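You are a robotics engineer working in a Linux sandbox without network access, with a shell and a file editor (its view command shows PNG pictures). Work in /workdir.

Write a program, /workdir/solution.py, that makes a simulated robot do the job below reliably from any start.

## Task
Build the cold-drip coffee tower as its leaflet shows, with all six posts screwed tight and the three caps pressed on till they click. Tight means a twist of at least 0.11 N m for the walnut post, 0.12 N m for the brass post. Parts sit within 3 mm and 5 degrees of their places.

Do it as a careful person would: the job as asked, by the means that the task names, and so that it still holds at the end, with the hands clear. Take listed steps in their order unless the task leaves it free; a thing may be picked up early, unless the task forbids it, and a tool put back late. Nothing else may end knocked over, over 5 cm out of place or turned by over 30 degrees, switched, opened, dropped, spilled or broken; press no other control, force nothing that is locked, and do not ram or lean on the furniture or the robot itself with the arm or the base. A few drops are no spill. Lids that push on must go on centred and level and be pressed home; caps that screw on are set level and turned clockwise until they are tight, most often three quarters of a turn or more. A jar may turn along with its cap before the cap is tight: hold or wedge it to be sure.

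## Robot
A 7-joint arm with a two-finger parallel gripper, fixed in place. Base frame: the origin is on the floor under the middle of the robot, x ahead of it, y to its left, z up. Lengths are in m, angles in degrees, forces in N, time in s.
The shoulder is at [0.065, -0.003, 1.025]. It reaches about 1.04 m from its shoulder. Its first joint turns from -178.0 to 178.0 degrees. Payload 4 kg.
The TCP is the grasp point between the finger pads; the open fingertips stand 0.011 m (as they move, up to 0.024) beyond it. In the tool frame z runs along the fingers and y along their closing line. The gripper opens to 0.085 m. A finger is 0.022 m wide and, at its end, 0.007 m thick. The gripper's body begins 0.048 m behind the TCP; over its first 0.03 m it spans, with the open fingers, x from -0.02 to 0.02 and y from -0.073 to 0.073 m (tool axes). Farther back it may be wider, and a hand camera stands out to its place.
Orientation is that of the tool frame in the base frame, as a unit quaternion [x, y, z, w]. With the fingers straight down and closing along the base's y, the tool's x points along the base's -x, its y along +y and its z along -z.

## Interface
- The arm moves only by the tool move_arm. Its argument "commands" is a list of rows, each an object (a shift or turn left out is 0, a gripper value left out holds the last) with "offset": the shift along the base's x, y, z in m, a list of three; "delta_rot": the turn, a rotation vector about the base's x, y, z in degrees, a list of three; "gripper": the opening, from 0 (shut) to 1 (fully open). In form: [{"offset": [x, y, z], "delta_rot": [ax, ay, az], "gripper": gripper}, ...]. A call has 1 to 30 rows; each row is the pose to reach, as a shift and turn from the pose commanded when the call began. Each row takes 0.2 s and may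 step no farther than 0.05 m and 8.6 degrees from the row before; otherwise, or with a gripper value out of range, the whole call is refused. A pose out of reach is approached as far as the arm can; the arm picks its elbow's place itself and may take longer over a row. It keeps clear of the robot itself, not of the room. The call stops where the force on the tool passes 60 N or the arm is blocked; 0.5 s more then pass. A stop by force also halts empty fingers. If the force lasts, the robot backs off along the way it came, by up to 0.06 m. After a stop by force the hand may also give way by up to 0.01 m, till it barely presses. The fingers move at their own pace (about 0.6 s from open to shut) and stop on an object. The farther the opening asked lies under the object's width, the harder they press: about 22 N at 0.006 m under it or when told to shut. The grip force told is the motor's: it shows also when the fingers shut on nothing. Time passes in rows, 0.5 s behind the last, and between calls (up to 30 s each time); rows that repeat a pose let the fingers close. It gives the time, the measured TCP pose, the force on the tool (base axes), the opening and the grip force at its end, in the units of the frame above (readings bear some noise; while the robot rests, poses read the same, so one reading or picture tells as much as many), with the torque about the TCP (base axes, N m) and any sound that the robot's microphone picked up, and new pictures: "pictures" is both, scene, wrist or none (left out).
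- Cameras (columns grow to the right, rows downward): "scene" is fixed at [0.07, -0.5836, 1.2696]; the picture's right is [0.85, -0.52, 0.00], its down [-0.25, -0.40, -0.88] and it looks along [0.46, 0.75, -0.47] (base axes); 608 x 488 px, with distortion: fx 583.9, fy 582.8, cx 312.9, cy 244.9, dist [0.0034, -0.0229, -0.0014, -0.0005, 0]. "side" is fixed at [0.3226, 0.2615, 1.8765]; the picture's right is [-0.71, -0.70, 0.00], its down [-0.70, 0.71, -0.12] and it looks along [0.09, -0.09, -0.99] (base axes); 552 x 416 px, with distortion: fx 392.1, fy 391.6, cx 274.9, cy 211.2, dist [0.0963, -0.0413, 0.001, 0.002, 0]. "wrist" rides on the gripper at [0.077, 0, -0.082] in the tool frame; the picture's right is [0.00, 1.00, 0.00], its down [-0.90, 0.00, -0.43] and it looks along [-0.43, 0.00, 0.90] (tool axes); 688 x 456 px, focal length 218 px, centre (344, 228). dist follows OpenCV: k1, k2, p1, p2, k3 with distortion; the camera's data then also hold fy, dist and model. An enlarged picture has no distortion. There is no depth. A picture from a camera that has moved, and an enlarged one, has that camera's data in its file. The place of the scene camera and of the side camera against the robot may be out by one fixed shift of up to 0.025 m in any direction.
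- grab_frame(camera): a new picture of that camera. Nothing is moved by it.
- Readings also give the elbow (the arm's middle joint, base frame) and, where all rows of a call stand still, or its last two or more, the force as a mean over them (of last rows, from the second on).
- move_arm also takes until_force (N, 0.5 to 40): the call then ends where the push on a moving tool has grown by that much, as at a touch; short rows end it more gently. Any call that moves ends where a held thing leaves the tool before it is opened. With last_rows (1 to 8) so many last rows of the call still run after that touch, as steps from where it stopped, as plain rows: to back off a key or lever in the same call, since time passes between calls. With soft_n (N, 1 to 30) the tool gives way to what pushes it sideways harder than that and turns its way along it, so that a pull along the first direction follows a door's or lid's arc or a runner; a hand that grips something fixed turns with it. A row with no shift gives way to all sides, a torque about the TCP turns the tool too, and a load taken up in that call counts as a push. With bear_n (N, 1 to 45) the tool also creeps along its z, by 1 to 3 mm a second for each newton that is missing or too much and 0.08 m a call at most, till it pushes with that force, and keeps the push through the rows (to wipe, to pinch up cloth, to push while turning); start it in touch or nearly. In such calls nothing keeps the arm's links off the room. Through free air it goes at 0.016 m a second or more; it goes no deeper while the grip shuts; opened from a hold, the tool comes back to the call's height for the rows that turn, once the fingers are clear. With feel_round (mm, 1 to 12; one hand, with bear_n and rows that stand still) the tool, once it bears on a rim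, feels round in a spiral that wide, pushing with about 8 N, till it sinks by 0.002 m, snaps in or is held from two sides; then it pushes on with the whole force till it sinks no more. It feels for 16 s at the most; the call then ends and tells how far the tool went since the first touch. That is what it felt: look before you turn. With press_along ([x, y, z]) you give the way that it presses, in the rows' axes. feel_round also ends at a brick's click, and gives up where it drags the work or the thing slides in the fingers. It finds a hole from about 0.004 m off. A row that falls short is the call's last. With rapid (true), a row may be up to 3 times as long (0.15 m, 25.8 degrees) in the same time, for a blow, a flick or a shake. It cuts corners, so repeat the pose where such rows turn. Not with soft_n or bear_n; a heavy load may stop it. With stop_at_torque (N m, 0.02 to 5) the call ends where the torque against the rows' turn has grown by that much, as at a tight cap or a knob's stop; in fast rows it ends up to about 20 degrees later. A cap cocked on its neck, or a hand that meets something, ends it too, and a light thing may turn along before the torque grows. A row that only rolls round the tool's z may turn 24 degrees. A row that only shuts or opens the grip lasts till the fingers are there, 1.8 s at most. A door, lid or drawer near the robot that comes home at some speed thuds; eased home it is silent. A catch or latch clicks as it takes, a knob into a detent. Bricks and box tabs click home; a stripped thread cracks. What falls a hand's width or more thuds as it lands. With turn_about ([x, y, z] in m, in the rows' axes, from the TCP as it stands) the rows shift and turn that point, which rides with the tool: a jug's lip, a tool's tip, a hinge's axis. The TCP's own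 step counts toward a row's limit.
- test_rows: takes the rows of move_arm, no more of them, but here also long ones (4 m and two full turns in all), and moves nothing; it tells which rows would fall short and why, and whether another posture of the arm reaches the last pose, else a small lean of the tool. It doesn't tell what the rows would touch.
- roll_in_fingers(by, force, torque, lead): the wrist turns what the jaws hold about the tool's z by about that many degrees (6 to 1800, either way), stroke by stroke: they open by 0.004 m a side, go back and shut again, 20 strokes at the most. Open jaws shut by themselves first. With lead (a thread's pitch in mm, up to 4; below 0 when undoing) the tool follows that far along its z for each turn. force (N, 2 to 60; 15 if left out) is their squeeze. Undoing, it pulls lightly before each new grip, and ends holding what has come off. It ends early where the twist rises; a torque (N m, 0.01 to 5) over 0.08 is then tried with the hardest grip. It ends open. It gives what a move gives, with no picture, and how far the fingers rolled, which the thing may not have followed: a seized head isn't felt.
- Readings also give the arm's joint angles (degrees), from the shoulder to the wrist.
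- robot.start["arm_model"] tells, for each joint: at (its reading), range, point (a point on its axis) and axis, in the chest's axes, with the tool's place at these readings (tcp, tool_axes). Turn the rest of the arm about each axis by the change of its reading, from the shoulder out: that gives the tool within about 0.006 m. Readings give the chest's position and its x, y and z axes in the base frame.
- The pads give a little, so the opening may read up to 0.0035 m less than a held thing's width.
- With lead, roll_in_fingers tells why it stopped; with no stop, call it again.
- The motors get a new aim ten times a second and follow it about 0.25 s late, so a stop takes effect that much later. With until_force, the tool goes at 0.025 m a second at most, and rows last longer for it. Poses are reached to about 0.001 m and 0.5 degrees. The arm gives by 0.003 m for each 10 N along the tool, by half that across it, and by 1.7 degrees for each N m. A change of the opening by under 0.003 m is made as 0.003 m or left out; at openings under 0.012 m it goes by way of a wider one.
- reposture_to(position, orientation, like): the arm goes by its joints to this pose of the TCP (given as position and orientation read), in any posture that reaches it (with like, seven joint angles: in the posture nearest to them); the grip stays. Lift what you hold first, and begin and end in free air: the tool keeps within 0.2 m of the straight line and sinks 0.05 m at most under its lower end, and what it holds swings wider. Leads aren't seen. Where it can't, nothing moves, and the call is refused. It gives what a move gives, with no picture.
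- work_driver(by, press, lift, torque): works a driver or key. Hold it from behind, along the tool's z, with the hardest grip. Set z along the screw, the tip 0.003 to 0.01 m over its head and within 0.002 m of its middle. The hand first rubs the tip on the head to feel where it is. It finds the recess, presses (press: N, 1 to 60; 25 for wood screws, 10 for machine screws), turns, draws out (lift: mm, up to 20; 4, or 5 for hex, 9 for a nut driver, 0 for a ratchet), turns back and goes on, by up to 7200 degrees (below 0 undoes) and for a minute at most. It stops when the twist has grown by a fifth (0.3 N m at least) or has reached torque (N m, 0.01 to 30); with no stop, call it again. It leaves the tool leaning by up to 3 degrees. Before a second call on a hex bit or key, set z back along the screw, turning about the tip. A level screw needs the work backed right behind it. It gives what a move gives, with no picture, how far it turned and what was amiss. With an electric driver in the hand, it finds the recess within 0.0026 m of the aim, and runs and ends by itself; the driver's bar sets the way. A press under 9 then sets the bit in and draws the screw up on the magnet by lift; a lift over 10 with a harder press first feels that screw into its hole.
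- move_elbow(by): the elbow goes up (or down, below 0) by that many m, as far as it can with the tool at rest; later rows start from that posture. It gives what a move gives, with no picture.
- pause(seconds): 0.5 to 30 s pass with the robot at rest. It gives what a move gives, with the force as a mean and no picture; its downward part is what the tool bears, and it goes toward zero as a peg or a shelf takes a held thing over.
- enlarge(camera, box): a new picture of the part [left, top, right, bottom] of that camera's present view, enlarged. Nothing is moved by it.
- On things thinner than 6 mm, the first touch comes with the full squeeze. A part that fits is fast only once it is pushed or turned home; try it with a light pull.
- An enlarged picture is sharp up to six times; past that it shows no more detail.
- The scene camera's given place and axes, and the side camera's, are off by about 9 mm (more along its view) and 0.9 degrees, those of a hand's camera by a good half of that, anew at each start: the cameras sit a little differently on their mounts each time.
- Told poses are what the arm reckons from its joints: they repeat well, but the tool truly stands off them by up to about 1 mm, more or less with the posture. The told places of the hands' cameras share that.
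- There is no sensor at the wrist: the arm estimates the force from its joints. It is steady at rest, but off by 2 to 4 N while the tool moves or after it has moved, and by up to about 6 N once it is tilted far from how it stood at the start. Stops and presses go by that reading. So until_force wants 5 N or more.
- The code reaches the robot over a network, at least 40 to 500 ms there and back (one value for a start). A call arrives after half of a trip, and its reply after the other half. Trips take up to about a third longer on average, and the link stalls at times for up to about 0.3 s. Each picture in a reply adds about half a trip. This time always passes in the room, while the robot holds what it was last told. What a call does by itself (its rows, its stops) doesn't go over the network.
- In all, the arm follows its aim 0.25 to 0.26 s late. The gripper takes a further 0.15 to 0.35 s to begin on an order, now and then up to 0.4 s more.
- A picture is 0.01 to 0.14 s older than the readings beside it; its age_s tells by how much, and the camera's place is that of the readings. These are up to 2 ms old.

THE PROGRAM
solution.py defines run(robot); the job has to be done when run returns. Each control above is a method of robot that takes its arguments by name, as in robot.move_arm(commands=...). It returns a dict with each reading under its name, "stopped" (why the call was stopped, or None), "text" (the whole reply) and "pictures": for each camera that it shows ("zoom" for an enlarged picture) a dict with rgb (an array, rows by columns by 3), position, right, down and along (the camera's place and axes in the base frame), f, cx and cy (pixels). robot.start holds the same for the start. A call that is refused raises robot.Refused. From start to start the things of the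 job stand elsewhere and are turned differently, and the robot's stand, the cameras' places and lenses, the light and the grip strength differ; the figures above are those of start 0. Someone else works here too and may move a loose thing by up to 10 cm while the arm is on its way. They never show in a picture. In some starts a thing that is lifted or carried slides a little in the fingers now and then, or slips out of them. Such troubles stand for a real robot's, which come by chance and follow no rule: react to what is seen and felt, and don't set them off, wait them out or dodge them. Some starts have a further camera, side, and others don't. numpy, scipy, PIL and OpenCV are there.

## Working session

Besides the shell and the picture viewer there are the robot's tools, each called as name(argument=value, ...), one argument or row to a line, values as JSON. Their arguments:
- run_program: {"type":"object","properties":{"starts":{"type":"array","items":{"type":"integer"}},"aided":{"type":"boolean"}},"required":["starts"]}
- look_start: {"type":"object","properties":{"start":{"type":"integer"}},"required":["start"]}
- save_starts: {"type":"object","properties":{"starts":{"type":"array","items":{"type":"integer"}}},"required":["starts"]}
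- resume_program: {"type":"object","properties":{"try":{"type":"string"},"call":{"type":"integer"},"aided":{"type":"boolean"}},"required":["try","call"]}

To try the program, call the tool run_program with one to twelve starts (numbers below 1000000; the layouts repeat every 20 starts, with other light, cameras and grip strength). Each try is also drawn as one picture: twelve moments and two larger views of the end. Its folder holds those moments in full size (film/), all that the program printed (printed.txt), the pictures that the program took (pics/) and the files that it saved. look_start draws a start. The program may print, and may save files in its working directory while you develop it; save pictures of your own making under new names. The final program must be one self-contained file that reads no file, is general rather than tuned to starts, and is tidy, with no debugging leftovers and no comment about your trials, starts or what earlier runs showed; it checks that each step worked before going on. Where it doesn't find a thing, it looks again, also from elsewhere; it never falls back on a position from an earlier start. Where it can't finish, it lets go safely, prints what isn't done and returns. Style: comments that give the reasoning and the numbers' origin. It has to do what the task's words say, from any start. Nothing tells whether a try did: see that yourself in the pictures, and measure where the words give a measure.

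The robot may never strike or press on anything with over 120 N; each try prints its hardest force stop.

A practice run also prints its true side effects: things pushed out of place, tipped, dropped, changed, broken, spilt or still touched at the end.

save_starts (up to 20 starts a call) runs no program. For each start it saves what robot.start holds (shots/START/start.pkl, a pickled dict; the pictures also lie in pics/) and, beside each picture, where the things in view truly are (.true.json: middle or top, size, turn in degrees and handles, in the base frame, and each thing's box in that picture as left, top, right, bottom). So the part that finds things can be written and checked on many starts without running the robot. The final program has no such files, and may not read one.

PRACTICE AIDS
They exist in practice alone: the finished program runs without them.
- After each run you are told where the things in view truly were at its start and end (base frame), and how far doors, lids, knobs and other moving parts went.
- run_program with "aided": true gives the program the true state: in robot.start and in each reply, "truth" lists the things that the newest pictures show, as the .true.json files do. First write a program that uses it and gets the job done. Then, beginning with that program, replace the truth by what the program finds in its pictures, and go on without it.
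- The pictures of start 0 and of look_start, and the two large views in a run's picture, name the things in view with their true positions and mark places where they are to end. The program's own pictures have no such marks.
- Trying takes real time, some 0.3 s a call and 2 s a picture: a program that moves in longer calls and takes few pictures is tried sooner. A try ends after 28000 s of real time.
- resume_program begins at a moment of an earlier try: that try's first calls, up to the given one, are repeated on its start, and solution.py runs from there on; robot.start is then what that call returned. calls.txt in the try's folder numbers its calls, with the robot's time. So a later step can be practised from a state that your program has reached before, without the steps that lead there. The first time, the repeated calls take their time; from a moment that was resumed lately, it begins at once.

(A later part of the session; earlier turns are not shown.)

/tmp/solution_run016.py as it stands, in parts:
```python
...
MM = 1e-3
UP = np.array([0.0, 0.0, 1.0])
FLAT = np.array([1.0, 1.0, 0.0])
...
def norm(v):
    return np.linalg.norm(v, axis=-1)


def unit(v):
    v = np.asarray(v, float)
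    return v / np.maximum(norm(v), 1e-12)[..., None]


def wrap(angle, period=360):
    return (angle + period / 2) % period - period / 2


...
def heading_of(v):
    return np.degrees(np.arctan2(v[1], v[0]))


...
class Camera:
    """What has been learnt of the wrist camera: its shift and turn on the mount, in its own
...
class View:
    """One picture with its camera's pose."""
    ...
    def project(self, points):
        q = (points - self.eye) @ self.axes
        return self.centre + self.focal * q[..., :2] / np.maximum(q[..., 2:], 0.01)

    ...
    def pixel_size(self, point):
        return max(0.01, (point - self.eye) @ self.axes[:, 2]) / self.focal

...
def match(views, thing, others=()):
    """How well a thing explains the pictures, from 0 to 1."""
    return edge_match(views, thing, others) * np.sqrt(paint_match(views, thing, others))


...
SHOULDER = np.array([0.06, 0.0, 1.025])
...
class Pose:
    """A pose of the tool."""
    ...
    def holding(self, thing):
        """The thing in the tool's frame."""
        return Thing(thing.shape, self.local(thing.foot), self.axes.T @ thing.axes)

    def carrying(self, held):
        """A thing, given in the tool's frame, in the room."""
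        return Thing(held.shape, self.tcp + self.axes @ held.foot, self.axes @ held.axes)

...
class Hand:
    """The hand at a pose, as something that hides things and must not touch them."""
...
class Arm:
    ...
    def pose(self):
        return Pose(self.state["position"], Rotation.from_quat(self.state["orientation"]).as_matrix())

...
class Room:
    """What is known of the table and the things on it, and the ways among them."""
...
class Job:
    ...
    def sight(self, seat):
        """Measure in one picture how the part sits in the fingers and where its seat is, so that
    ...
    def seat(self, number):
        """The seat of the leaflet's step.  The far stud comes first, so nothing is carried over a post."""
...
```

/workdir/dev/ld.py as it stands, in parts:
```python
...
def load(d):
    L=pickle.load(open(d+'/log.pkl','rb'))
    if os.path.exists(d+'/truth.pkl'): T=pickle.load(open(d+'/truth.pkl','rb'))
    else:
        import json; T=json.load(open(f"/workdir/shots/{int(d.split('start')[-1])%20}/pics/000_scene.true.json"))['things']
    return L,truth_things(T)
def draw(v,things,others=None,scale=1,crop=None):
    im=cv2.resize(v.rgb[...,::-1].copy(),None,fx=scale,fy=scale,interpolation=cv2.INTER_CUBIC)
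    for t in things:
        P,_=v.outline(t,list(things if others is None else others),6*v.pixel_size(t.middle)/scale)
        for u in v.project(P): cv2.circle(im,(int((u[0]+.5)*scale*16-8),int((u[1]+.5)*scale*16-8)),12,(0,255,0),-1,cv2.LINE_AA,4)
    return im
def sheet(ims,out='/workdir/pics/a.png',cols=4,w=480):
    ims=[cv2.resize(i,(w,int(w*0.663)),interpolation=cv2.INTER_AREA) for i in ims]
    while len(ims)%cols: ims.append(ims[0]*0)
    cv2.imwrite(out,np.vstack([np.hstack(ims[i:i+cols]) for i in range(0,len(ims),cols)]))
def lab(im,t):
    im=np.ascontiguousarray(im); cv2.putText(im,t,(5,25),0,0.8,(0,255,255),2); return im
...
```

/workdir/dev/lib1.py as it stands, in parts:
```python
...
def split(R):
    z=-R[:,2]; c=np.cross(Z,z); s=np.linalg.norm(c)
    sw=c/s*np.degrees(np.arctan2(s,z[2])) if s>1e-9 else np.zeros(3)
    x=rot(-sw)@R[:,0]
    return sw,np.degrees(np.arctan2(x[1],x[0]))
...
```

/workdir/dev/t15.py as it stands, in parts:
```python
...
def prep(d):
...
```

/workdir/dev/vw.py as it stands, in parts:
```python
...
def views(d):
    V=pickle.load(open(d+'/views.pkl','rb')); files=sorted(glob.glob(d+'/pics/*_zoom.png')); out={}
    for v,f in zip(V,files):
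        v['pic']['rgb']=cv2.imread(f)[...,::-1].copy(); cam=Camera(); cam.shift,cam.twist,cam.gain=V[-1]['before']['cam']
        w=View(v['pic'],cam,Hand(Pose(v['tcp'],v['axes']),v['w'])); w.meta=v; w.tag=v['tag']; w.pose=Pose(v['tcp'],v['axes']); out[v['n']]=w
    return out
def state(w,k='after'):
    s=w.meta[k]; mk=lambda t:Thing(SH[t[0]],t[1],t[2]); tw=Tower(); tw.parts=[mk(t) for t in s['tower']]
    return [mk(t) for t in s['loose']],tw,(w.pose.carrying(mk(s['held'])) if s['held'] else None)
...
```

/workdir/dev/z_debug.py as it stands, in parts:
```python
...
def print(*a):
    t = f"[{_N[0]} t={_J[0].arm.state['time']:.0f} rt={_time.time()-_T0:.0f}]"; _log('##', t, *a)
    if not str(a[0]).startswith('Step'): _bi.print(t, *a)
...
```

```bash
cd /workdir/runs; cp /tmp/solution_run016.py /workdir/solution.py; for d in 017_* 015_*; do echo $d feel=$(grep -c feel_round $d/dbg.txt) sights=$(grep -c '^sight' $d/dbg.txt) low=$(grep -c '^LOWERED' $d/dbg.txt) tight=$(grep -c 'torque asked' $d/dbg.txt) snap=$(grep -c snap $d/dbg.txt); done; grep -h '^LOWERED \(cap\|brass\|shelf\|walnut\)' 017_*/dbg.txt | sort | cut -c1-90; echo; grep -h '^sight' 017_*/dbg.txt 015_*/dbg.txt| sed 's/.*tower=//' | sort -n | head -40 | tr '\n' ' '
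```

```text
017_start100 feel=0 sights=34 low=17 tight=6 snap=3
017_start117 feel=2 sights=40 low=17 tight=6 snap=3
017_start118 feel=0 sights=34 low=17 tight=6 snap=3
017_start119 feel=0 sights=36 low=17 tight=6 snap=3
015_start101 feel=1 sights=38 low=18 tight=6 snap=3
015_start102 feel=0 sights=34 low=18 tight=6 snap=3
015_start106 feel=0 sights=38 low=19 tight=6 snap=3
015_start108 feel=0 sights=34 low=17 tight=6 snap=3
015_start111 feel=0 sights=34 low=17 tight=6 snap=3
015_start112 feel=1 sights=46 low=19 tight=6 snap=3
015_start115 feel=0 sights=36 low=18 tight=6 snap=3
015_start116 feel=0 sights=34 low=17 tight=6 snap=3
LOWERED brass post foot off [ 0.6 -0.5  3.8] tilt 0.1
LOWERED brass post foot off [-0.3  0.8  3.9] tilt 0.0
LOWERED brass post foot off [-0.6  0.4  4. ] tilt 0.2
LOWERED brass post foot off [-0.7  0.3  3.7] tilt 0.1
LOWERED brass post foot off [-1.  -0.1  3.9] tilt 0.1
LOWERED brass post foot off [-1.1  0.2  4. ] tilt 0.3
LOWERED brass post foot off [-1.1  0.7  4.5] tilt 0.2
LOWERED brass post foot off [-1.2 -0.   3.8] tilt 0.2
LOWERED brass post foot off [-1.4  0.4  3.8] tilt 0.3
LOWERED brass post foot off [0.2 0.4 3.9] tilt 0.2
LOWERED brass post foot off [0.3 0.2 4. ] tilt 0.1
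LOWERED brass post foot off [0.5 0.7 3.9] tilt 0.4
LOWERED cap foot off [ 0.3 -0.4  2.5] tilt 0.3
LOWERED cap foot off [-0.1  0.2  1.9] tilt 0.2
LOWERED cap foot off [-0.2 -0.5  0.3] tilt 0.2
LOWERED cap foot off [-0.6 -0.   0.7] tilt 0.1
LOWERED cap foot off [-0.6 -0.4 -0.3] tilt 0.4
LOWERED cap foot off [-0.7  0.1  0.5] tilt 0.4
LOWERED cap foot off [-0.7 -0.7  0.1] tilt 0.3
LOWERED cap foot off [-0.8 -0.3  0.6] tilt 0.3
LOWERED cap foot off [-1.4 -0.2  0.8] tilt 0.3
LOWERED cap foot off [-1.4 -0.5  0.4] tilt 0.3
LOWERED cap foot off [-1.5 -0.7  0.1] tilt 0.2
LOWERED cap foot off [-1.6 -1.   0.7] tilt 0.2
LOWERED shelf foot off [ 0.2  0.1 -0.2] tilt 0.3
LOWERED shelf foot off [-0.2  0.1  0.1] tilt 0.1
LOWERED shelf foot off [-0.3  0.2 -0.1] tilt 0.1
LOWERED shelf foot off [-0.5  0.2  0.4] tilt 0.2
LOWERED shelf foot off [-0.6  0.1  0.3] tilt 0.1
LOWERED shelf foot off [-0.6  0.1  0.3] tilt 0.3
LOWERED shelf foot off [0.3 0.6 0.2] tilt 0.2
LOWERED shelf foot off [0.6 0.  0.5] tilt 0.2
LOWERED walnut post foot off [ 0.1 -0.   3.7] tilt 0.1
LOWERED walnut post foot off [ 0.5 -0.   4. ] tilt 0.2
LOWERED walnut post foot off [ 0.5 -1.   3.8] tilt 0.2
LOWERED walnut post foot off [ 0.9 -0.4  4.1] tilt 0.1
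LOWERED walnut post foot off [ 1.1 -0.8  4.2] tilt 0.3
LOWERED walnut post foot off [-0.   0.5  3.9] tilt 0.2
LOWERED walnut post foot off [-0.3  0.3  4. ] tilt 0.1
LOWERED walnut post foot off [-0.4  0.1  3.7] tilt 0.0
LOWERED walnut post foot off [-0.4  0.1  4.3] tilt 0.2
LOWERED walnut post foot off [-0.5  0.7  3.9] tilt 0.3
LOWERED walnut post foot off [-0.9  0.   3.8] tilt 0.2
LOWERED walnut post foot off [0.1 0.4 4.3] tilt 0.1

0.00 0.00 0.00 0.00 0.00 0.00 0.00 0.00 0.00 0.25 0.32 0.32 0.33 0.33 0.34 0.34 0.36 0.38 0.39 0.40 0.40 0.40 0.41 0.41 0.41 0.42 0.42 0.42 0.42 0.43 0.43 0.43 0.43 0.43 0.43 0.44 0.44 0.45 0.45 0.45 
```

```bash
cd /workdir/runs; for d in 017_start117 015_start101 015_start112; do echo == $d; grep -B13 -A4 feel_round $d/dbg.txt | sed 's/ j=\[[^]]*\] el=[-0-9]*//' | cut -c1-220; done; echo == 119; grep -n "^sight\|^LOWERED\|until_force': 10" 017_start119/dbg.txt | sed 's/ j=\[[^]]*\] el=[-0-9]*//' | cut -c1-200 | awk '/^[0-9]*:sight/{n++; buf=buf"\n"$0; next} /LOWERED/{if(n>2) print buf"\n"$0; n=0; buf=""; next} {buf=buf"\n"$0}'
```

```text
== 017_start117
  262 move_a 1  t=1291 p=[764.7 -83.2 780.9] e=[ 0.4 -0.   0.3] F=[ 2.7 -0.2 -0.4] w=52.8  
  263 move_a 4  t=1293 p=[764.5 -83.  796. ] e=[0.2 0.2 0.4] F=[ 0.1 -1.1 -3.1] w=52.8  
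  264 move_a 30  t=1304 p=[ 652.9   97.5 1070.9] e=[-0.   0.7  0.1] F=[-0.8 -2.1 -0.7] w=52.8  
  265 move_a 3  t=1305 p=[ 646.   108.3 1053.3] e=[0.2 0.6 0.4] F=[-1.1 -1.5  0. ] w=52.8  
sight 266 held moved [-0.1 -0.8 -0.1] [ 0.1 -0.1 -0. ] goal [620.7 150.  993.9] moved [ 0.9 -0.6 -0. ] yaw 1.1 e=0.75 p=0.92 tower=0.66
  267 move_a 2  t=1308 p=[ 646.9  106.7 1032.7] e=[-0.4  0.2 -0.2] F=[-0.4  1.  -1. ] w=52.8  
sight 268 held moved [-0.2 -0.1 -0.2] [-0.1 -0.2 -0. ] goal [620.9 149.9 993.9] moved [ 0.1 -0.1 -0. ] yaw 1.0 e=0.76 p=0.92 tower=0.52
  269 move_a 25 {'until_force': 10} t=1313 p=[ 648.1  106.5 1027.9] e=[0. 0. 0.] F=[-1.1  0.   0.4] w=52.8  stopped in row 8: the force on the tool changed by as much as was asked; the commanded pos
  270 move_a 2  t=1314 p=[ 647.6  106.8 1051.8] e=[-0.5  0.3 -0.8] F=[ 1.1  0.2 -2. ] w=52.8  
sight 271 held moved [0.1 0.2 0.1] [ 0.  -0.3  0. ] goal [621.  149.8 993.9] moved [ 0.1 -0.1 -0. ] yaw 1.0 e=0.75 p=0.92 tower=0.62
  272 move_a 2  t=1317 p=[ 648.1  105.9 1032.7] e=[ 0.6 -0.5 -0.1] F=[ 1.3 -0.5 -2.4] w=52.8  
sight 273 held moved [-0.2 -0.5 -0.3] [-0.1  0.2 -0. ] goal [620.4 150.  993.9] moved [-0.6  0.2  0. ] yaw 1.0 e=0.69 p=0.92 tower=0.71
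  274 move_a 24 {'until_force': 10} t=1322 p=[ 647.1  106.3 1027.6] e=[0. 0. 0.] F=[ 1.2 -0.7 -1.5] w=52.8  stopped in row 8: the force on the tool changed by as much as was asked; the commanded pos
  275 move_a 2 {'bear_n': 10, 'feel_round': 3, 'press_along': [0, 0, -1]} t=1325 p=[ 646.2  106.  1009.7] e=[0. 0. 0.] F=[ 1.4 -1.   1.7] w=52.8  stopped in row 2: it sank and bears again, or is held from two sides; the 
LOWERED shelf foot off [-0.6  0.1  0.3] tilt 0.3
  276 move_a 1  t=1327 p=[ 646.2  106.  1009.7] e=[0. 0. 0.] F=[ 1.7 -1.   1. ] w=67.6  
  277 move_a 3  t=1328 p=[ 646.1  106.  1054.4] e=[ 0.4  0.5 -0.3] F=[ 2.1 -0.1 -1.3] w=67.6  
accept 278 shelf [-0.  -0.2  0. ] tilt 0.3 m=0.67
--
  311 move_a 10 {'until_force': 8} t=1465 p=[564.5 289.9 783.8] e=[ 0.2  0.  -0.9] F=[-0.6 -0.6 -0.4] w=32.8  
  312 move_a 1  t=1466 p=[564.5 289.9 784.1] e=[ 0.2  0.  -0.6] F=[-0.2 -0.5 -0.9] w=18.4  
  313 move_a 4  t=1468 p=[564.4 289.6 799.5] e=[ 0.1 -0.3 -0.2] F=[ 0.5 -1.1 -1.5] w=18.4  
  314 move_a 26  t=1477 p=[ 588.7  203.  1063.9] e=[-0.1  0.5 -0.2] F=[0.6 0.2 1.3] w=18.4  
sight 315 held moved [-0.2 -0.6  0. ] [-0.  0.  0.] goal [ 588.5  203.  1003.9] moved [-0.2  0.5  0. ] yaw 0.3 e=0.74 p=0.83 tower=0.38
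  316 move_a 2  t=1480 p=[ 588.8  202.5 1044.2] e=[-0.2  0.   0.1] F=[-0.2  0.5  1.2] w=18.4  
sight 317 held moved [-0. -0.  0.] [-0.1  0.1  0. ] goal [ 589.5  202.9 1003.9] moved [ 1.  -0.1  0. ] yaw -0.2 e=0.78 p=0.86 tower=0.56
  318 move_a 19 {'until_force': 10} t=1485 p=[ 590.1  202.7 1037.9] e=[0. 0. 0.] F=[-0.5 -0.5  1. ] w=18.4  stopped in row 9: the force on the tool changed by as much as was asked; the commanded pos
  319 move_a 2  t=1486 p=[ 590.   202.7 1063.8] e=[-0.1  0.  -0.4] F=[-0.6 -1.5 -1.5] w=18.4  
sight 320 held moved [-0.2  0.1  0. ] [-0.   0.1  0. ] goal [ 589.8  203.1 1003.9] moved [ 0.3  0.2 -0. ] yaw -0.5 e=0.78 p=0.84 tower=0.58
  321 move_a 2  t=1489 p=[ 590.8  202.5 1043.9] e=[ 0.3 -0.2 -0.3] F=[ 0.2  0.5 -0.3] w=18.4  
sight 322 held moved [-0.2 -0.1 -0. ] [-0.   0.1  0. ] goal [ 589.4  203.1 1003.9] moved [-0.4  0.  -0. ] yaw -0.3 e=0.83 p=0.86 tower=0.56
  323 move_a 19 {'until_force': 10} t=1494 p=[ 590.5  202.1 1037.8] e=[0. 0. 0.] F=[-0.9  0.2  2.2] w=18.4  stopped in row 8: the force on the tool changed by as much as was asked; the commanded pos
  324 move_a 2 {'bear_n': 10, 'feel_round': 3, 'press_along': [0, 0, -1]} t=1498 p=[ 588.9  202.5 1032. ] e=[0. 0. 0.] F=[1.3 1.  1.3] w=18.4 {'heard': 'snap'} stopped in row 2: it sank and bears again, or is held from t
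LOWERED cap foot off [-1.4 -0.2  0.8] tilt 0.3
  325 move_a 1  t=1500 p=[ 588.9  202.5 1032. ] e=[0. 0. 0.] F=[1.2 0.7 0.8] w=32.4  
  326 move_a 3  t=1501 p=[ 589.1  202.7 1076.9] e=[ 0.2  0.3 -0.1] F=[ 0.4 -1.8 -0.2] w=32.4  
accept 327 cap [-1.6 -0.3  0.6] tilt 0.4 m=0.64
== 015_start101
  280 move_a 1  t=1321 p=[716.1  17.4 781.2] e=[0.4 0.1 0.4] F=[ 1.2  0.  -1.3] w=52.7  
  281 move_a 4  t=1323 p=[716.5  17.1 796.2] e=[ 0.8 -0.2  0.4] F=[ 0.5  0.9 -1.2] w=53.6  
  282 move_a 30  t=1334 p=[ 598.7  209.4 1071.4] e=[-0.1  0.3  0.4] F=[ 0.7 -0.6 -1.8] w=53.6  
  283 move_a 1  t=1335 p=[ 598.7  209.5 1053.5] e=[-0.1  0.4  0.4] F=[ 1.6  0.2 -2.1] w=53.6  
sight 284 held moved [-0.  -0.3 11.3] [-4.6 -3.   0.8] goal [572.8 251.2 993.9] moved [ 0.1 -0.7 -0. ] yaw 0.0 e=0.39 p=0.88 tower=0.61
  285 move_a 2  t=1338 p=[ 599.5  205.2 1040.2] e=[ 0.5 -0.4 -0. ] F=[ 0.4  0.1 -1.2] w=53.6  
sight 286 held moved [-0.4 -0.4 -0.5] [-0.6 -0.1  0.3] goal [572.7 250.7 993.9] moved [-0.2 -0.5  0. ] yaw -0.3 e=0.33 p=0.92 tower=0.60
  287 move_a 24 {'until_force': 10} t=1342 p=[ 599.6  204.9 1033.2] e=[0. 0. 0.] F=[ 0.4  0.4 -0.1] w=53.6  stopped in row 8: the force on the tool changed by as much as was asked; the commanded pos
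  288 move_a 2  t=1343 p=[ 599.8  205.4 1058.9] e=[ 0.2  0.5 -0.3] F=[ 1.1  0.5 -1.6] w=53.6  
sight 289 held moved [-0.1  0.2 -0.1] [-0.8 -0.3 -0.1] goal [572.9 251.1 993.9] moved [ 0.2  0.4 -0. ] yaw -0.4 e=0.35 p=0.91 tower=0.65
  290 move_a 2  t=1346 p=[ 599.4  204.2 1038.1] e=[-0.1 -0.9 -0.3] F=[ 0.3  0.2 -0.8] w=53.6  
sight 291 held moved [ 0.5 -0.   0.1] [-0.   0.2 -0.1] goal [572.7 250.9 993.9] moved [-0.1 -0.2  0. ] yaw -0.7 e=0.41 p=0.91 tower=0.59
  292 move_a 25 {'until_force': 10} t=1351 p=[ 597.6  204.3 1023.4] e=[0. 0. 0.] F=[-1.7 -1.8 -0.6] w=53.1  stopped in row 13: the force on the tool changed by as much as was asked; the commanded po
  293 move_a 2 {'bear_n': 10, 'feel_round': 3, 'press_along': [0, 0, -1]} t=1354 p=[ 597.1  205.3 1011.2] e=[0. 0. 0.] F=[-0.6 -1.7  0.9] w=52.7  stopped in row 2: it sank and bears again, or is held from two sides; the 
LOWERED shelf foot off [-2.3  0.9 -3.1] tilt 1.4
  294 move_a 1  t=1356 p=[ 597.2  205.2 1011.2] e=[ 0.1 -0.1  0. ] F=[-0.2 -2.1  0. ] w=68.0  
  295 move_a 3  t=1357 p=[ 598.2  199.2 1055.4] e=[ 0.1 -0.1 -0.4] F=[ 2.  -1.5 -1.4] w=68.0  
accept 296 shelf [-0.1  0.3  0.2] tilt 0.3 m=0.59
== 015_start112
  300 move_a 9 {'until_force': 8} t=1403 p=[523.9 238.9 786.1] e=[-0.3 -0.6  0.3] F=[0.9 0.6 2.6] w=32.8  
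  301 move_a 1  t=1404 p=[523.9 239.  786.3] e=[-0.3 -0.5  0.5] F=[1.1 0.1 1.4] w=19.1  
  302 move_a 4  t=1405 p=[524.1 239.7 801.5] e=[-0.1  0.2  0.7] F=[ 0.3 -0.5 -2.5] w=19.1  
  303 move_a 27  t=1416 p=[ 492.4  150.6 1065.4] e=[ 0.   0.3 -0.3] F=[1.5 0.  0.8] w=19.1  
sight 304 held moved [0.4 2.  0. ] [-0.4 -0.2  0. ] goal [ 492.5  150.4 1003.4] moved [ 1.3  0.4 -0. ] yaw -0.4 e=0.71 p=0.89 tower=0.42
  305 move_a 2  t=1419 p=[ 492.1  152.6 1045.9] e=[-0.6  0.3  0.1] F=[ 0.1  1.6 -0.1] w=19.1  
sight 306 held moved [ 0.2 -0.2 -0. ] [-0.4 -0.2  0. ] goal [ 491.8  150.6 1003.4] moved [-0.7  0.2  0. ] yaw -0.3 e=0.75 p=0.89 tower=0.49
  307 move_a 19 {'until_force': 10} t=1423 p=[ 492.   152.2 1039.1] e=[0. 0. 0.] F=[0.  0.5 0.7] w=19.1  stopped in row 7: the force on the tool changed by as much as was asked; the commanded pos
  308 move_a 2  t=1424 p=[ 491.7  152.3 1066.4] e=[-0.3  0.1  0.6] F=[ 0.2 -0.2 -0.9] w=19.1  
sight 309 held moved [0.  0.1 0.1] [-0.3 -0.3  0. ] goal [ 492.2  150.6 1003.4] moved [0.4 0.  0. ] yaw -0.4 e=0.77 p=0.87 tower=0.43
  310 move_a 2  t=1427 p=[ 491.8  152.2 1045.1] e=[-0.3  0.2 -0.8] F=[1.1 2.1 0.5] w=19.1  
sight 311 held moved [-0.   0.2 -0. ] [-0.3 -0.2  0. ] goal [ 491.9  150.5 1003.4] moved [-0.3 -0.1  0. ] yaw -0.3 e=0.76 p=0.88 tower=0.54
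  312 move_a 19 {'until_force': 10} t=1432 p=[ 492.   151.8 1038.4] e=[0. 0. 0.] F=[ 1.5 -0.4 -0.6] w=19.1  stopped in row 8: the force on the tool changed by as much as was asked; the commanded pos
  313 move_a 2 {'bear_n': 10, 'feel_round': 3, 'press_along': [0, 0, -1]} t=1434 p=[ 491.1  151.4 1033.4] e=[0. 0. 0.] F=[1.1 0.7 0.7] w=19.1 {'heard': 'snap'} stopped in row 2: it sank and bears again, or is held from t
LOWERED cap foot off [-0.5 -0.6  0.5] tilt 0.3
  314 move_a 1  t=1435 p=[ 491.1  151.5 1033.5] e=[0.  0.1 0.1] F=[1.1 0.9 0.6] w=32.8  
  315 move_a 3  t=1436 p=[ 494.8  151.8 1078.1] e=[-0.2  0.4 -0.1] F=[ 0.4  1.2 -1.7] w=33.2  
accept 316 cap [-0.2 -0.8  2.2] tilt 0.2 m=0.65
== 119

322:sight 281 held moved [1.2 0.9 1.1] [ 0.3  0.3 -0.1] goal [ 541.1  152.  1004. ] moved [ 0.5  0.4 -0. ] yaw 0.5 e=0.81 p=0.84 tower=0.66
324:sight 283 held moved [-0.1 -0.1 -0.1] [ 0.2  0.1 -0. ] goal [ 540.3  151.9 1004. ] moved [-0.8 -0.1  0. ] yaw 0.8 e=0.83 p=0.87 tower=0.68
325:  284 move_a 19 {'until_force': 10} t=1430 p=[ 542.6  153.5 1041.4] e=[0. 0. 0.] F=[-1.2  0.5  0.4] w=18.3  stopped in row 9: the force on the tool changed by as much as was asked; the commanded p
327:sight 286 held moved [-0.1 -0.2 -0.2] [ 0.1  0.1 -0. ] goal [ 540.9  152.1 1004. ] moved [ 0.6  0.1 -0. ] yaw 0.5 e=0.85 p=0.86 tower=0.66
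329:sight 288 held moved [ 0.4  0.  -0. ] [ 0.2  0.2 -0. ] goal [ 540.3  151.9 1004. ] moved [-0.6 -0.2  0. ] yaw 0.8 e=0.84 p=0.87 tower=0.68
330:  289 move_a 19 {'until_force': 10} t=1441 p=[ 541.6  152.8 1035.7] e=[0. 0. 0.] F=[-2.   0.4  2. ] w=18.3 {'heard': 'snap'} stopped in row 11: the force on the tool changed by as much as was aske
331:LOWERED cap foot off [-0.6 -0.4 -0.3] tilt 0.4
```

```bash
cd /workdir/dev; cat > t35.py <<'E'
from ld import *
import re
R={}
for d in sorted(glob.glob('/workdir/runs/01[457]_*')):
    V={v['n']:v for v in pickle.load(open(d+'/views.pkl','rb'))}; last=None; ns=0; fe=False
    for l in open(d+'/dbg.txt'):
        if l.startswith('TRANSFER'): ns=0; fe=False
        if l.startswith('sight'): last=int(l.split()[1]); ns+=1; tw=float(l.split('tower=')[1])
        if 'feel_round' in l: fe=True
        m=re.match(r'LOWERED (.*) foot off \[(.*)\]',l)
        if m and tw>0:
            off=np.array(m[2].split(),float); ax=V[last]['axes']; x=unit(ax[:,0]*FLAT); y=np.cross(UP,x)
            nm=m[1]
            if nm=='shelf': nm+=str(int(V[last]['tcp'][2]>0.98))
            out=unit((V[last]['tcp']-SHOULDER)*FLAT)
            R.setdefault(nm,[]).append([off@x,off@y,off[2],off@out,off@np.cross(UP,out),ns,fe,wrap(heading_of(x)-heading_of(out)),int(d.split('start')[1])])
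for k,a in R.items():
    a=np.array(a); print(k,len(a),'tool',a[:,:3].mean(0),a[:,:3].std(0),'radial',a[:,3:5].mean(0),a[:,3:5].std(0),'missed',(a[:,5]>2).sum(),'felt',a[:,6].sum())
print(np.array(R['cap']))
E
python t35.py
```

```text
beaker 16 tool [ 0.42  0.11 -0.06] [0.41 0.34 0.3 ] radial [0.53 0.13] [0.25 0.32] missed 0 felt 0.0
beaker lid 17 tool [ 0.69 -0.3   2.09] [0.53 1.07 6.34] radial [ 0.71 -0.28] [0.59 1.03] missed 1 felt 1.0
walnut post 48 tool [0.19 0.12 3.99] [0.62 0.51 0.34] radial [0.23 0.14] [0.6  0.52] missed 1 felt 0.0
shelf0 19 tool [-14.98 -18.92  -1.76] [35.36 44.26 20.73] radial [ -8.01 -22.65] [20.73 52.76] missed 1 felt 0.0
filter cup 16 tool [0.43 0.18 0.22] [0.29 0.27 0.29] radial [0.41 0.19] [0.28 0.29] missed 0 felt 0.0
drip screen 18 tool [ -6.28 -23.41  -9.16] [20.87 73.11 26.64] radial [ -7.42 -23.07] [25.84 71.51] missed 0 felt 0.0
brass post 54 tool [-0.45  4.2   2.44] [ 7.62 20.23 15.21] radial [-0.32  4.3 ] [ 6.18 20.69] missed 2 felt 0.0
shelf1 15 tool [-0.1   0.24 -0.47] [0.49 0.52 0.85] radial [-0.16  0.23] [0.57 0.43] missed 3 felt 2.0
cap 48 tool [2.98 4.97 2.32] [20.16 22.39  5.97] radial [1.37 5.21] [20.53 22.16] missed 5 felt 3.0
jar 15 tool [-0.75 -8.66  0.23] [ 3.3  32.    0.45] radial [-0.01 -8.7 ] [ 0.63 32.17] missed 1 felt 1.0
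jar lid 14 tool [ 1.98 -0.74  2.68] [6.65 2.51 9.58] radial [ 1.84 -1.06] [6.08 3.67] missed 0 felt 0.0
[[ -0.44  -0.09   0.8   -0.43  -0.13   2.     0.     5.49  88.  ]
 [ -0.19  -0.12   1.1   -0.16  -0.16   2.     0.    12.2   88.  ]
 [137.06  63.54  35.2  120.53  91.08   0.     0.    12.2   88.  ]
 [ -0.3    0.3    1.    -0.27   0.33   2.     0.    -5.18  88.  ]
 [  0.07  -0.12   0.6    0.07  -0.12   2.     0.     2.2   95.  ]
 [ 30.81  41.87  18.4   29.18  43.03   0.     0.     2.2   95.  ]
 [  1.98  -0.27   2.4    1.08  -1.69   4.     1.   -49.86  95.  ]
 [ -0.67   0.6    0.9   -0.71   0.54   2.     0.     4.92  95.  ]
 [-13.65 139.45  18.4  -70.09 121.33   0.     0.    24.43  99.  ]
 [ -0.29   0.08   0.6   -0.3    0.05   2.     0.     5.57  99.  ]
 [  0.19   0.12   0.7    0.16   0.16   2.     0.    12.14  99.  ]
 [ -0.9    0.41   0.8   -0.86   0.49   2.     0.    -5.24  99.  ]
 [ -0.46  -0.2    0.7   -0.44  -0.25   2.     0.     6.36 101.  ]
 [  0.12  -0.19   0.9    0.12  -0.19   2.     0.    -2.54 101.  ]
 [  0.54   0.15   1.1    0.52   0.22   2.     0.     7.03 101.  ]
 [ -0.07   0.12   0.8   -0.06   0.13   2.     0.    -4.15 102.  ]
 [ -0.86  -0.09   0.7   -0.85  -0.12   2.     0.     1.78 102.  ]
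 [ -0.43   0.33   0.6   -0.42   0.34   2.     0.    -1.49 102.  ]
 [  0.09  -0.44   0.9    0.06  -0.44   2.     0.    -3.99 106.  ]
 [ -0.32  -0.16   0.8   -0.32  -0.17   2.     0.     2.3  106.  ]
 [ -0.03  -0.1    1.8   -0.03  -0.1    2.     0.    -1.17 106.  ]
 [ -0.27  -0.24   0.7   -0.25  -0.26   2.     0.     5.19 108.  ]
 [  0.34  -0.3    0.9    0.32  -0.31   2.     0.    -2.83 108.  ]
 [ -0.2    0.     0.7   -0.2    0.02   2.     0.    -5.45 108.  ]
 [ -0.84  -0.8    0.7   -0.9   -0.74   2.     0.    -3.93 111.  ]
 [  0.45  -0.03   0.9    0.45  -0.01   2.     0.     2.15 111.  ]
 [ -0.5   -0.1    0.3   -0.51   0.05   2.     0.   -16.88 111.  ]
 [  0.92  -0.78   3.6    0.99  -0.7    2.     0.     4.86 112.  ]
 [ -0.63  -0.46   0.5   -0.67  -0.4    4.     1.    -4.86 112.  ]
 [  0.4   -0.21   1.5    0.38  -0.24   2.     0.    -5.27 112.  ]
 [ -0.93  -0.37   0.9   -0.92  -0.4    2.     0.     1.72 115.  ]
 [  0.21  -0.37   0.7    0.17  -0.39   2.     0.    -5.95 115.  ]
 [ -0.3    0.2    0.6   -0.26   0.25   2.     0.   -10.46 115.  ]
 [ -0.05  -0.09   0.8   -0.04  -0.09   2.     0.     3.58 116.  ]
 [  0.31  -0.06   0.6    0.3   -0.09   2.     0.    -5.48 116.  ]
 [ -0.14   0.25   0.6   -0.1    0.26   2.     0.    -9.22 116.  ]
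 [ -0.66  -0.27   0.5   -0.62   0.34   2.     0.   -50.92 100.  ]
 [ -0.84   0.13   0.6   -0.84   0.15   2.     0.    -0.87 100.  ]
 [ -0.04   0.22   1.9   -0.03   0.22   2.     0.    -3.65 100.  ]
 [  0.51  -1.82   0.7   -1.79  -0.6    4.     0.   -87.   117.  ]
 [ -1.41   0.16   0.8   -1.38   0.31   4.     1.    -6.29 117.  ]
 [  0.19  -0.46   2.5    0.22  -0.45   2.     0.     4.21 117.  ]
 [ -1.64  -0.26   0.1   -1.64  -0.26   2.     0.    -0.01 118.  ]
 [ -1.48  -0.11   0.4   -1.48   0.14   2.     0.    -9.84 118.  ]
 [ -0.32  -0.43   0.3   -0.3   -0.44   2.     0.     2.32 118.  ]
 [ -0.86  -0.49   0.1   -0.81  -0.57   2.     0.     5.58 119.  ]
 [ -0.68  -0.23  -0.3   -0.69  -0.2    4.     0.    -2.18 119.  ]
 [ -0.6    0.01   0.7   -0.6    0.06   2.     0.    -4.29 119.  ]]
```

```bash
cd /workdir/dev; cat > t36.py <<'E'
# collect stud insertions: pick view, sight views, final pose
from vw import *
import re
cases=[]
for d in sorted(glob.glob('/workdir/runs/01[457]_*')):
    V=views(d); cur=None; lastp=None
    for l in open(d+'/dbg.txt'):
        if l.startswith('TRANSFER'): cur=dict(d=d[-12:],sights=[],touch=[],felt=False,grip=None)
        if cur is None: continue
        m=re.match(r'  (\d+) (\w+) (\d+) (\{.*?\})? t=\d+ p=\[(.*?)\]',l)
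        if m:
            lastp=np.array(m[5].split(),float)*MM
            if m[4] and "'until_force': 10" in m[4]: cur['touch'].append(lastp)
            if m[4] and 'feel' in m[4]: cur['felt']=True
            if m[3]=='1' and cur['grip'] is None and 'pick' in cur and cur.get('down'): cur['grip']=lastp
            if m[4] and "'until_force': 8" in m[4]: cur['down']=True
        if l.startswith('confirm'): cur['pick']=V[int(l.split()[1])]
        if l.startswith('sight'): cur['sights'].append(V[int(l.split()[1])]); cur['tw']=float(l.split('tower=')[1])
        m=re.match(r'LOWERED (.*) foot off \[(.*)\]',l)
        if m:
            off=np.array(m[2].split(),float)
            if cur['sights'] and cur['tw']>0 and norm(off)<7 and m[1] in('cap','brass post','walnut post','shelf'):
                cur.update(name=m[1],off=off,end=lastp); cases.append(cur)
            cur=None
pickle.dump([{k:([dict(pic=v.meta['pic'],meta=v.meta,cam=(v.camera.shift,v.camera.twist,v.camera.gain)) for v in (x if k=='sights' else [x])] if k in('sights','pick') else x) for k,x in c.items()} for c in cases],open('/tmp/ins.pkl','wb'))
print(len(cases))
E
export OMP_NUM_THREADS=1; python t36.py; ls -la /tmp/ins.pkl
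cat > ins.py <<'E'
from vw import *
def mkview(e):
    cam=Camera(); cam.shift,cam.twist,cam.gain=e['cam']; v=e['meta']; w=View(e['pic'],cam,Hand(Pose(v['tcp'],v['axes']),v['w'])); w.meta=v; w.tag=v['tag']; w.pose=Pose(v['tcp'],v['axes']); return w
def cases(*names):
    for c in pickle.load(open('/tmp/ins.pkl','rb')):
        if c['name'] in names:
            c['sights']=[mkview(e) for e in c['sights']]; c['pick']=mkview(c['pick'][0]); yield c
def job_for(v):
    L,tw,h=state(v,'before'); j=Job.__new__(Job); r=j.room=Room(); r.table=v.meta['before']['table']; r.loose=L; r.tower=tw; j.held=v.pose.holding(h); j.done=v.meta['before']['done']; return j
def replay(c,prep=None):
    j=job_for(c['sights'][0]); seat=j.seat(j.done)
    if prep: prep(j,c)
    for v in c['sights']:
        j.arm=type('A',(),dict(pose=v.pose)); j.close_up=lambda *a,**k:v
        try: j.sight(seat)
        except Trouble: print('trouble',c['d'])
    return j,seat
def resid(c,held,goal):
    ax=c['sights'][-1].pose.axes; x=unit(ax[:,0]*FLAT); off=(Pose(c['end'],ax).carrying(held).foot-goal)*1e3
    return np.array([off@x,off@np.cross(UP,x),off[2]])
E
cat > t37.py <<'E'
from ins import *
ims=[]
for c in cases('cap'):
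    if c['d'][:3]!='017' or len(ims)>=12 or c['d'][-3:] not in('117','118'): continue
    for v in c['sights'][:2]:
        L,tw,h=state(v,'after'); u=v.project(h.foot-UP*.004).astype(int); r=int(.03/v.pixel_size(h.foot))
        im=np.pad(draw(v,tw.parts+[h],None,2),((600,600),(600,600),(0,0))); u=u*2+600
        ims.append(lab(cv2.resize(im[u[1]-2*r:u[1]+2*r,u[0]-3*r:u[0]+3*r],(600,398)),c['d'][-3:]+str(c['off'])))
sheet(ims,cols=4,w=500)
E
python t37.py
```

```text
173
-rw-r--r-- 1 agent agent 515868212 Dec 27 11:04 /tmp/ins.pkl
```

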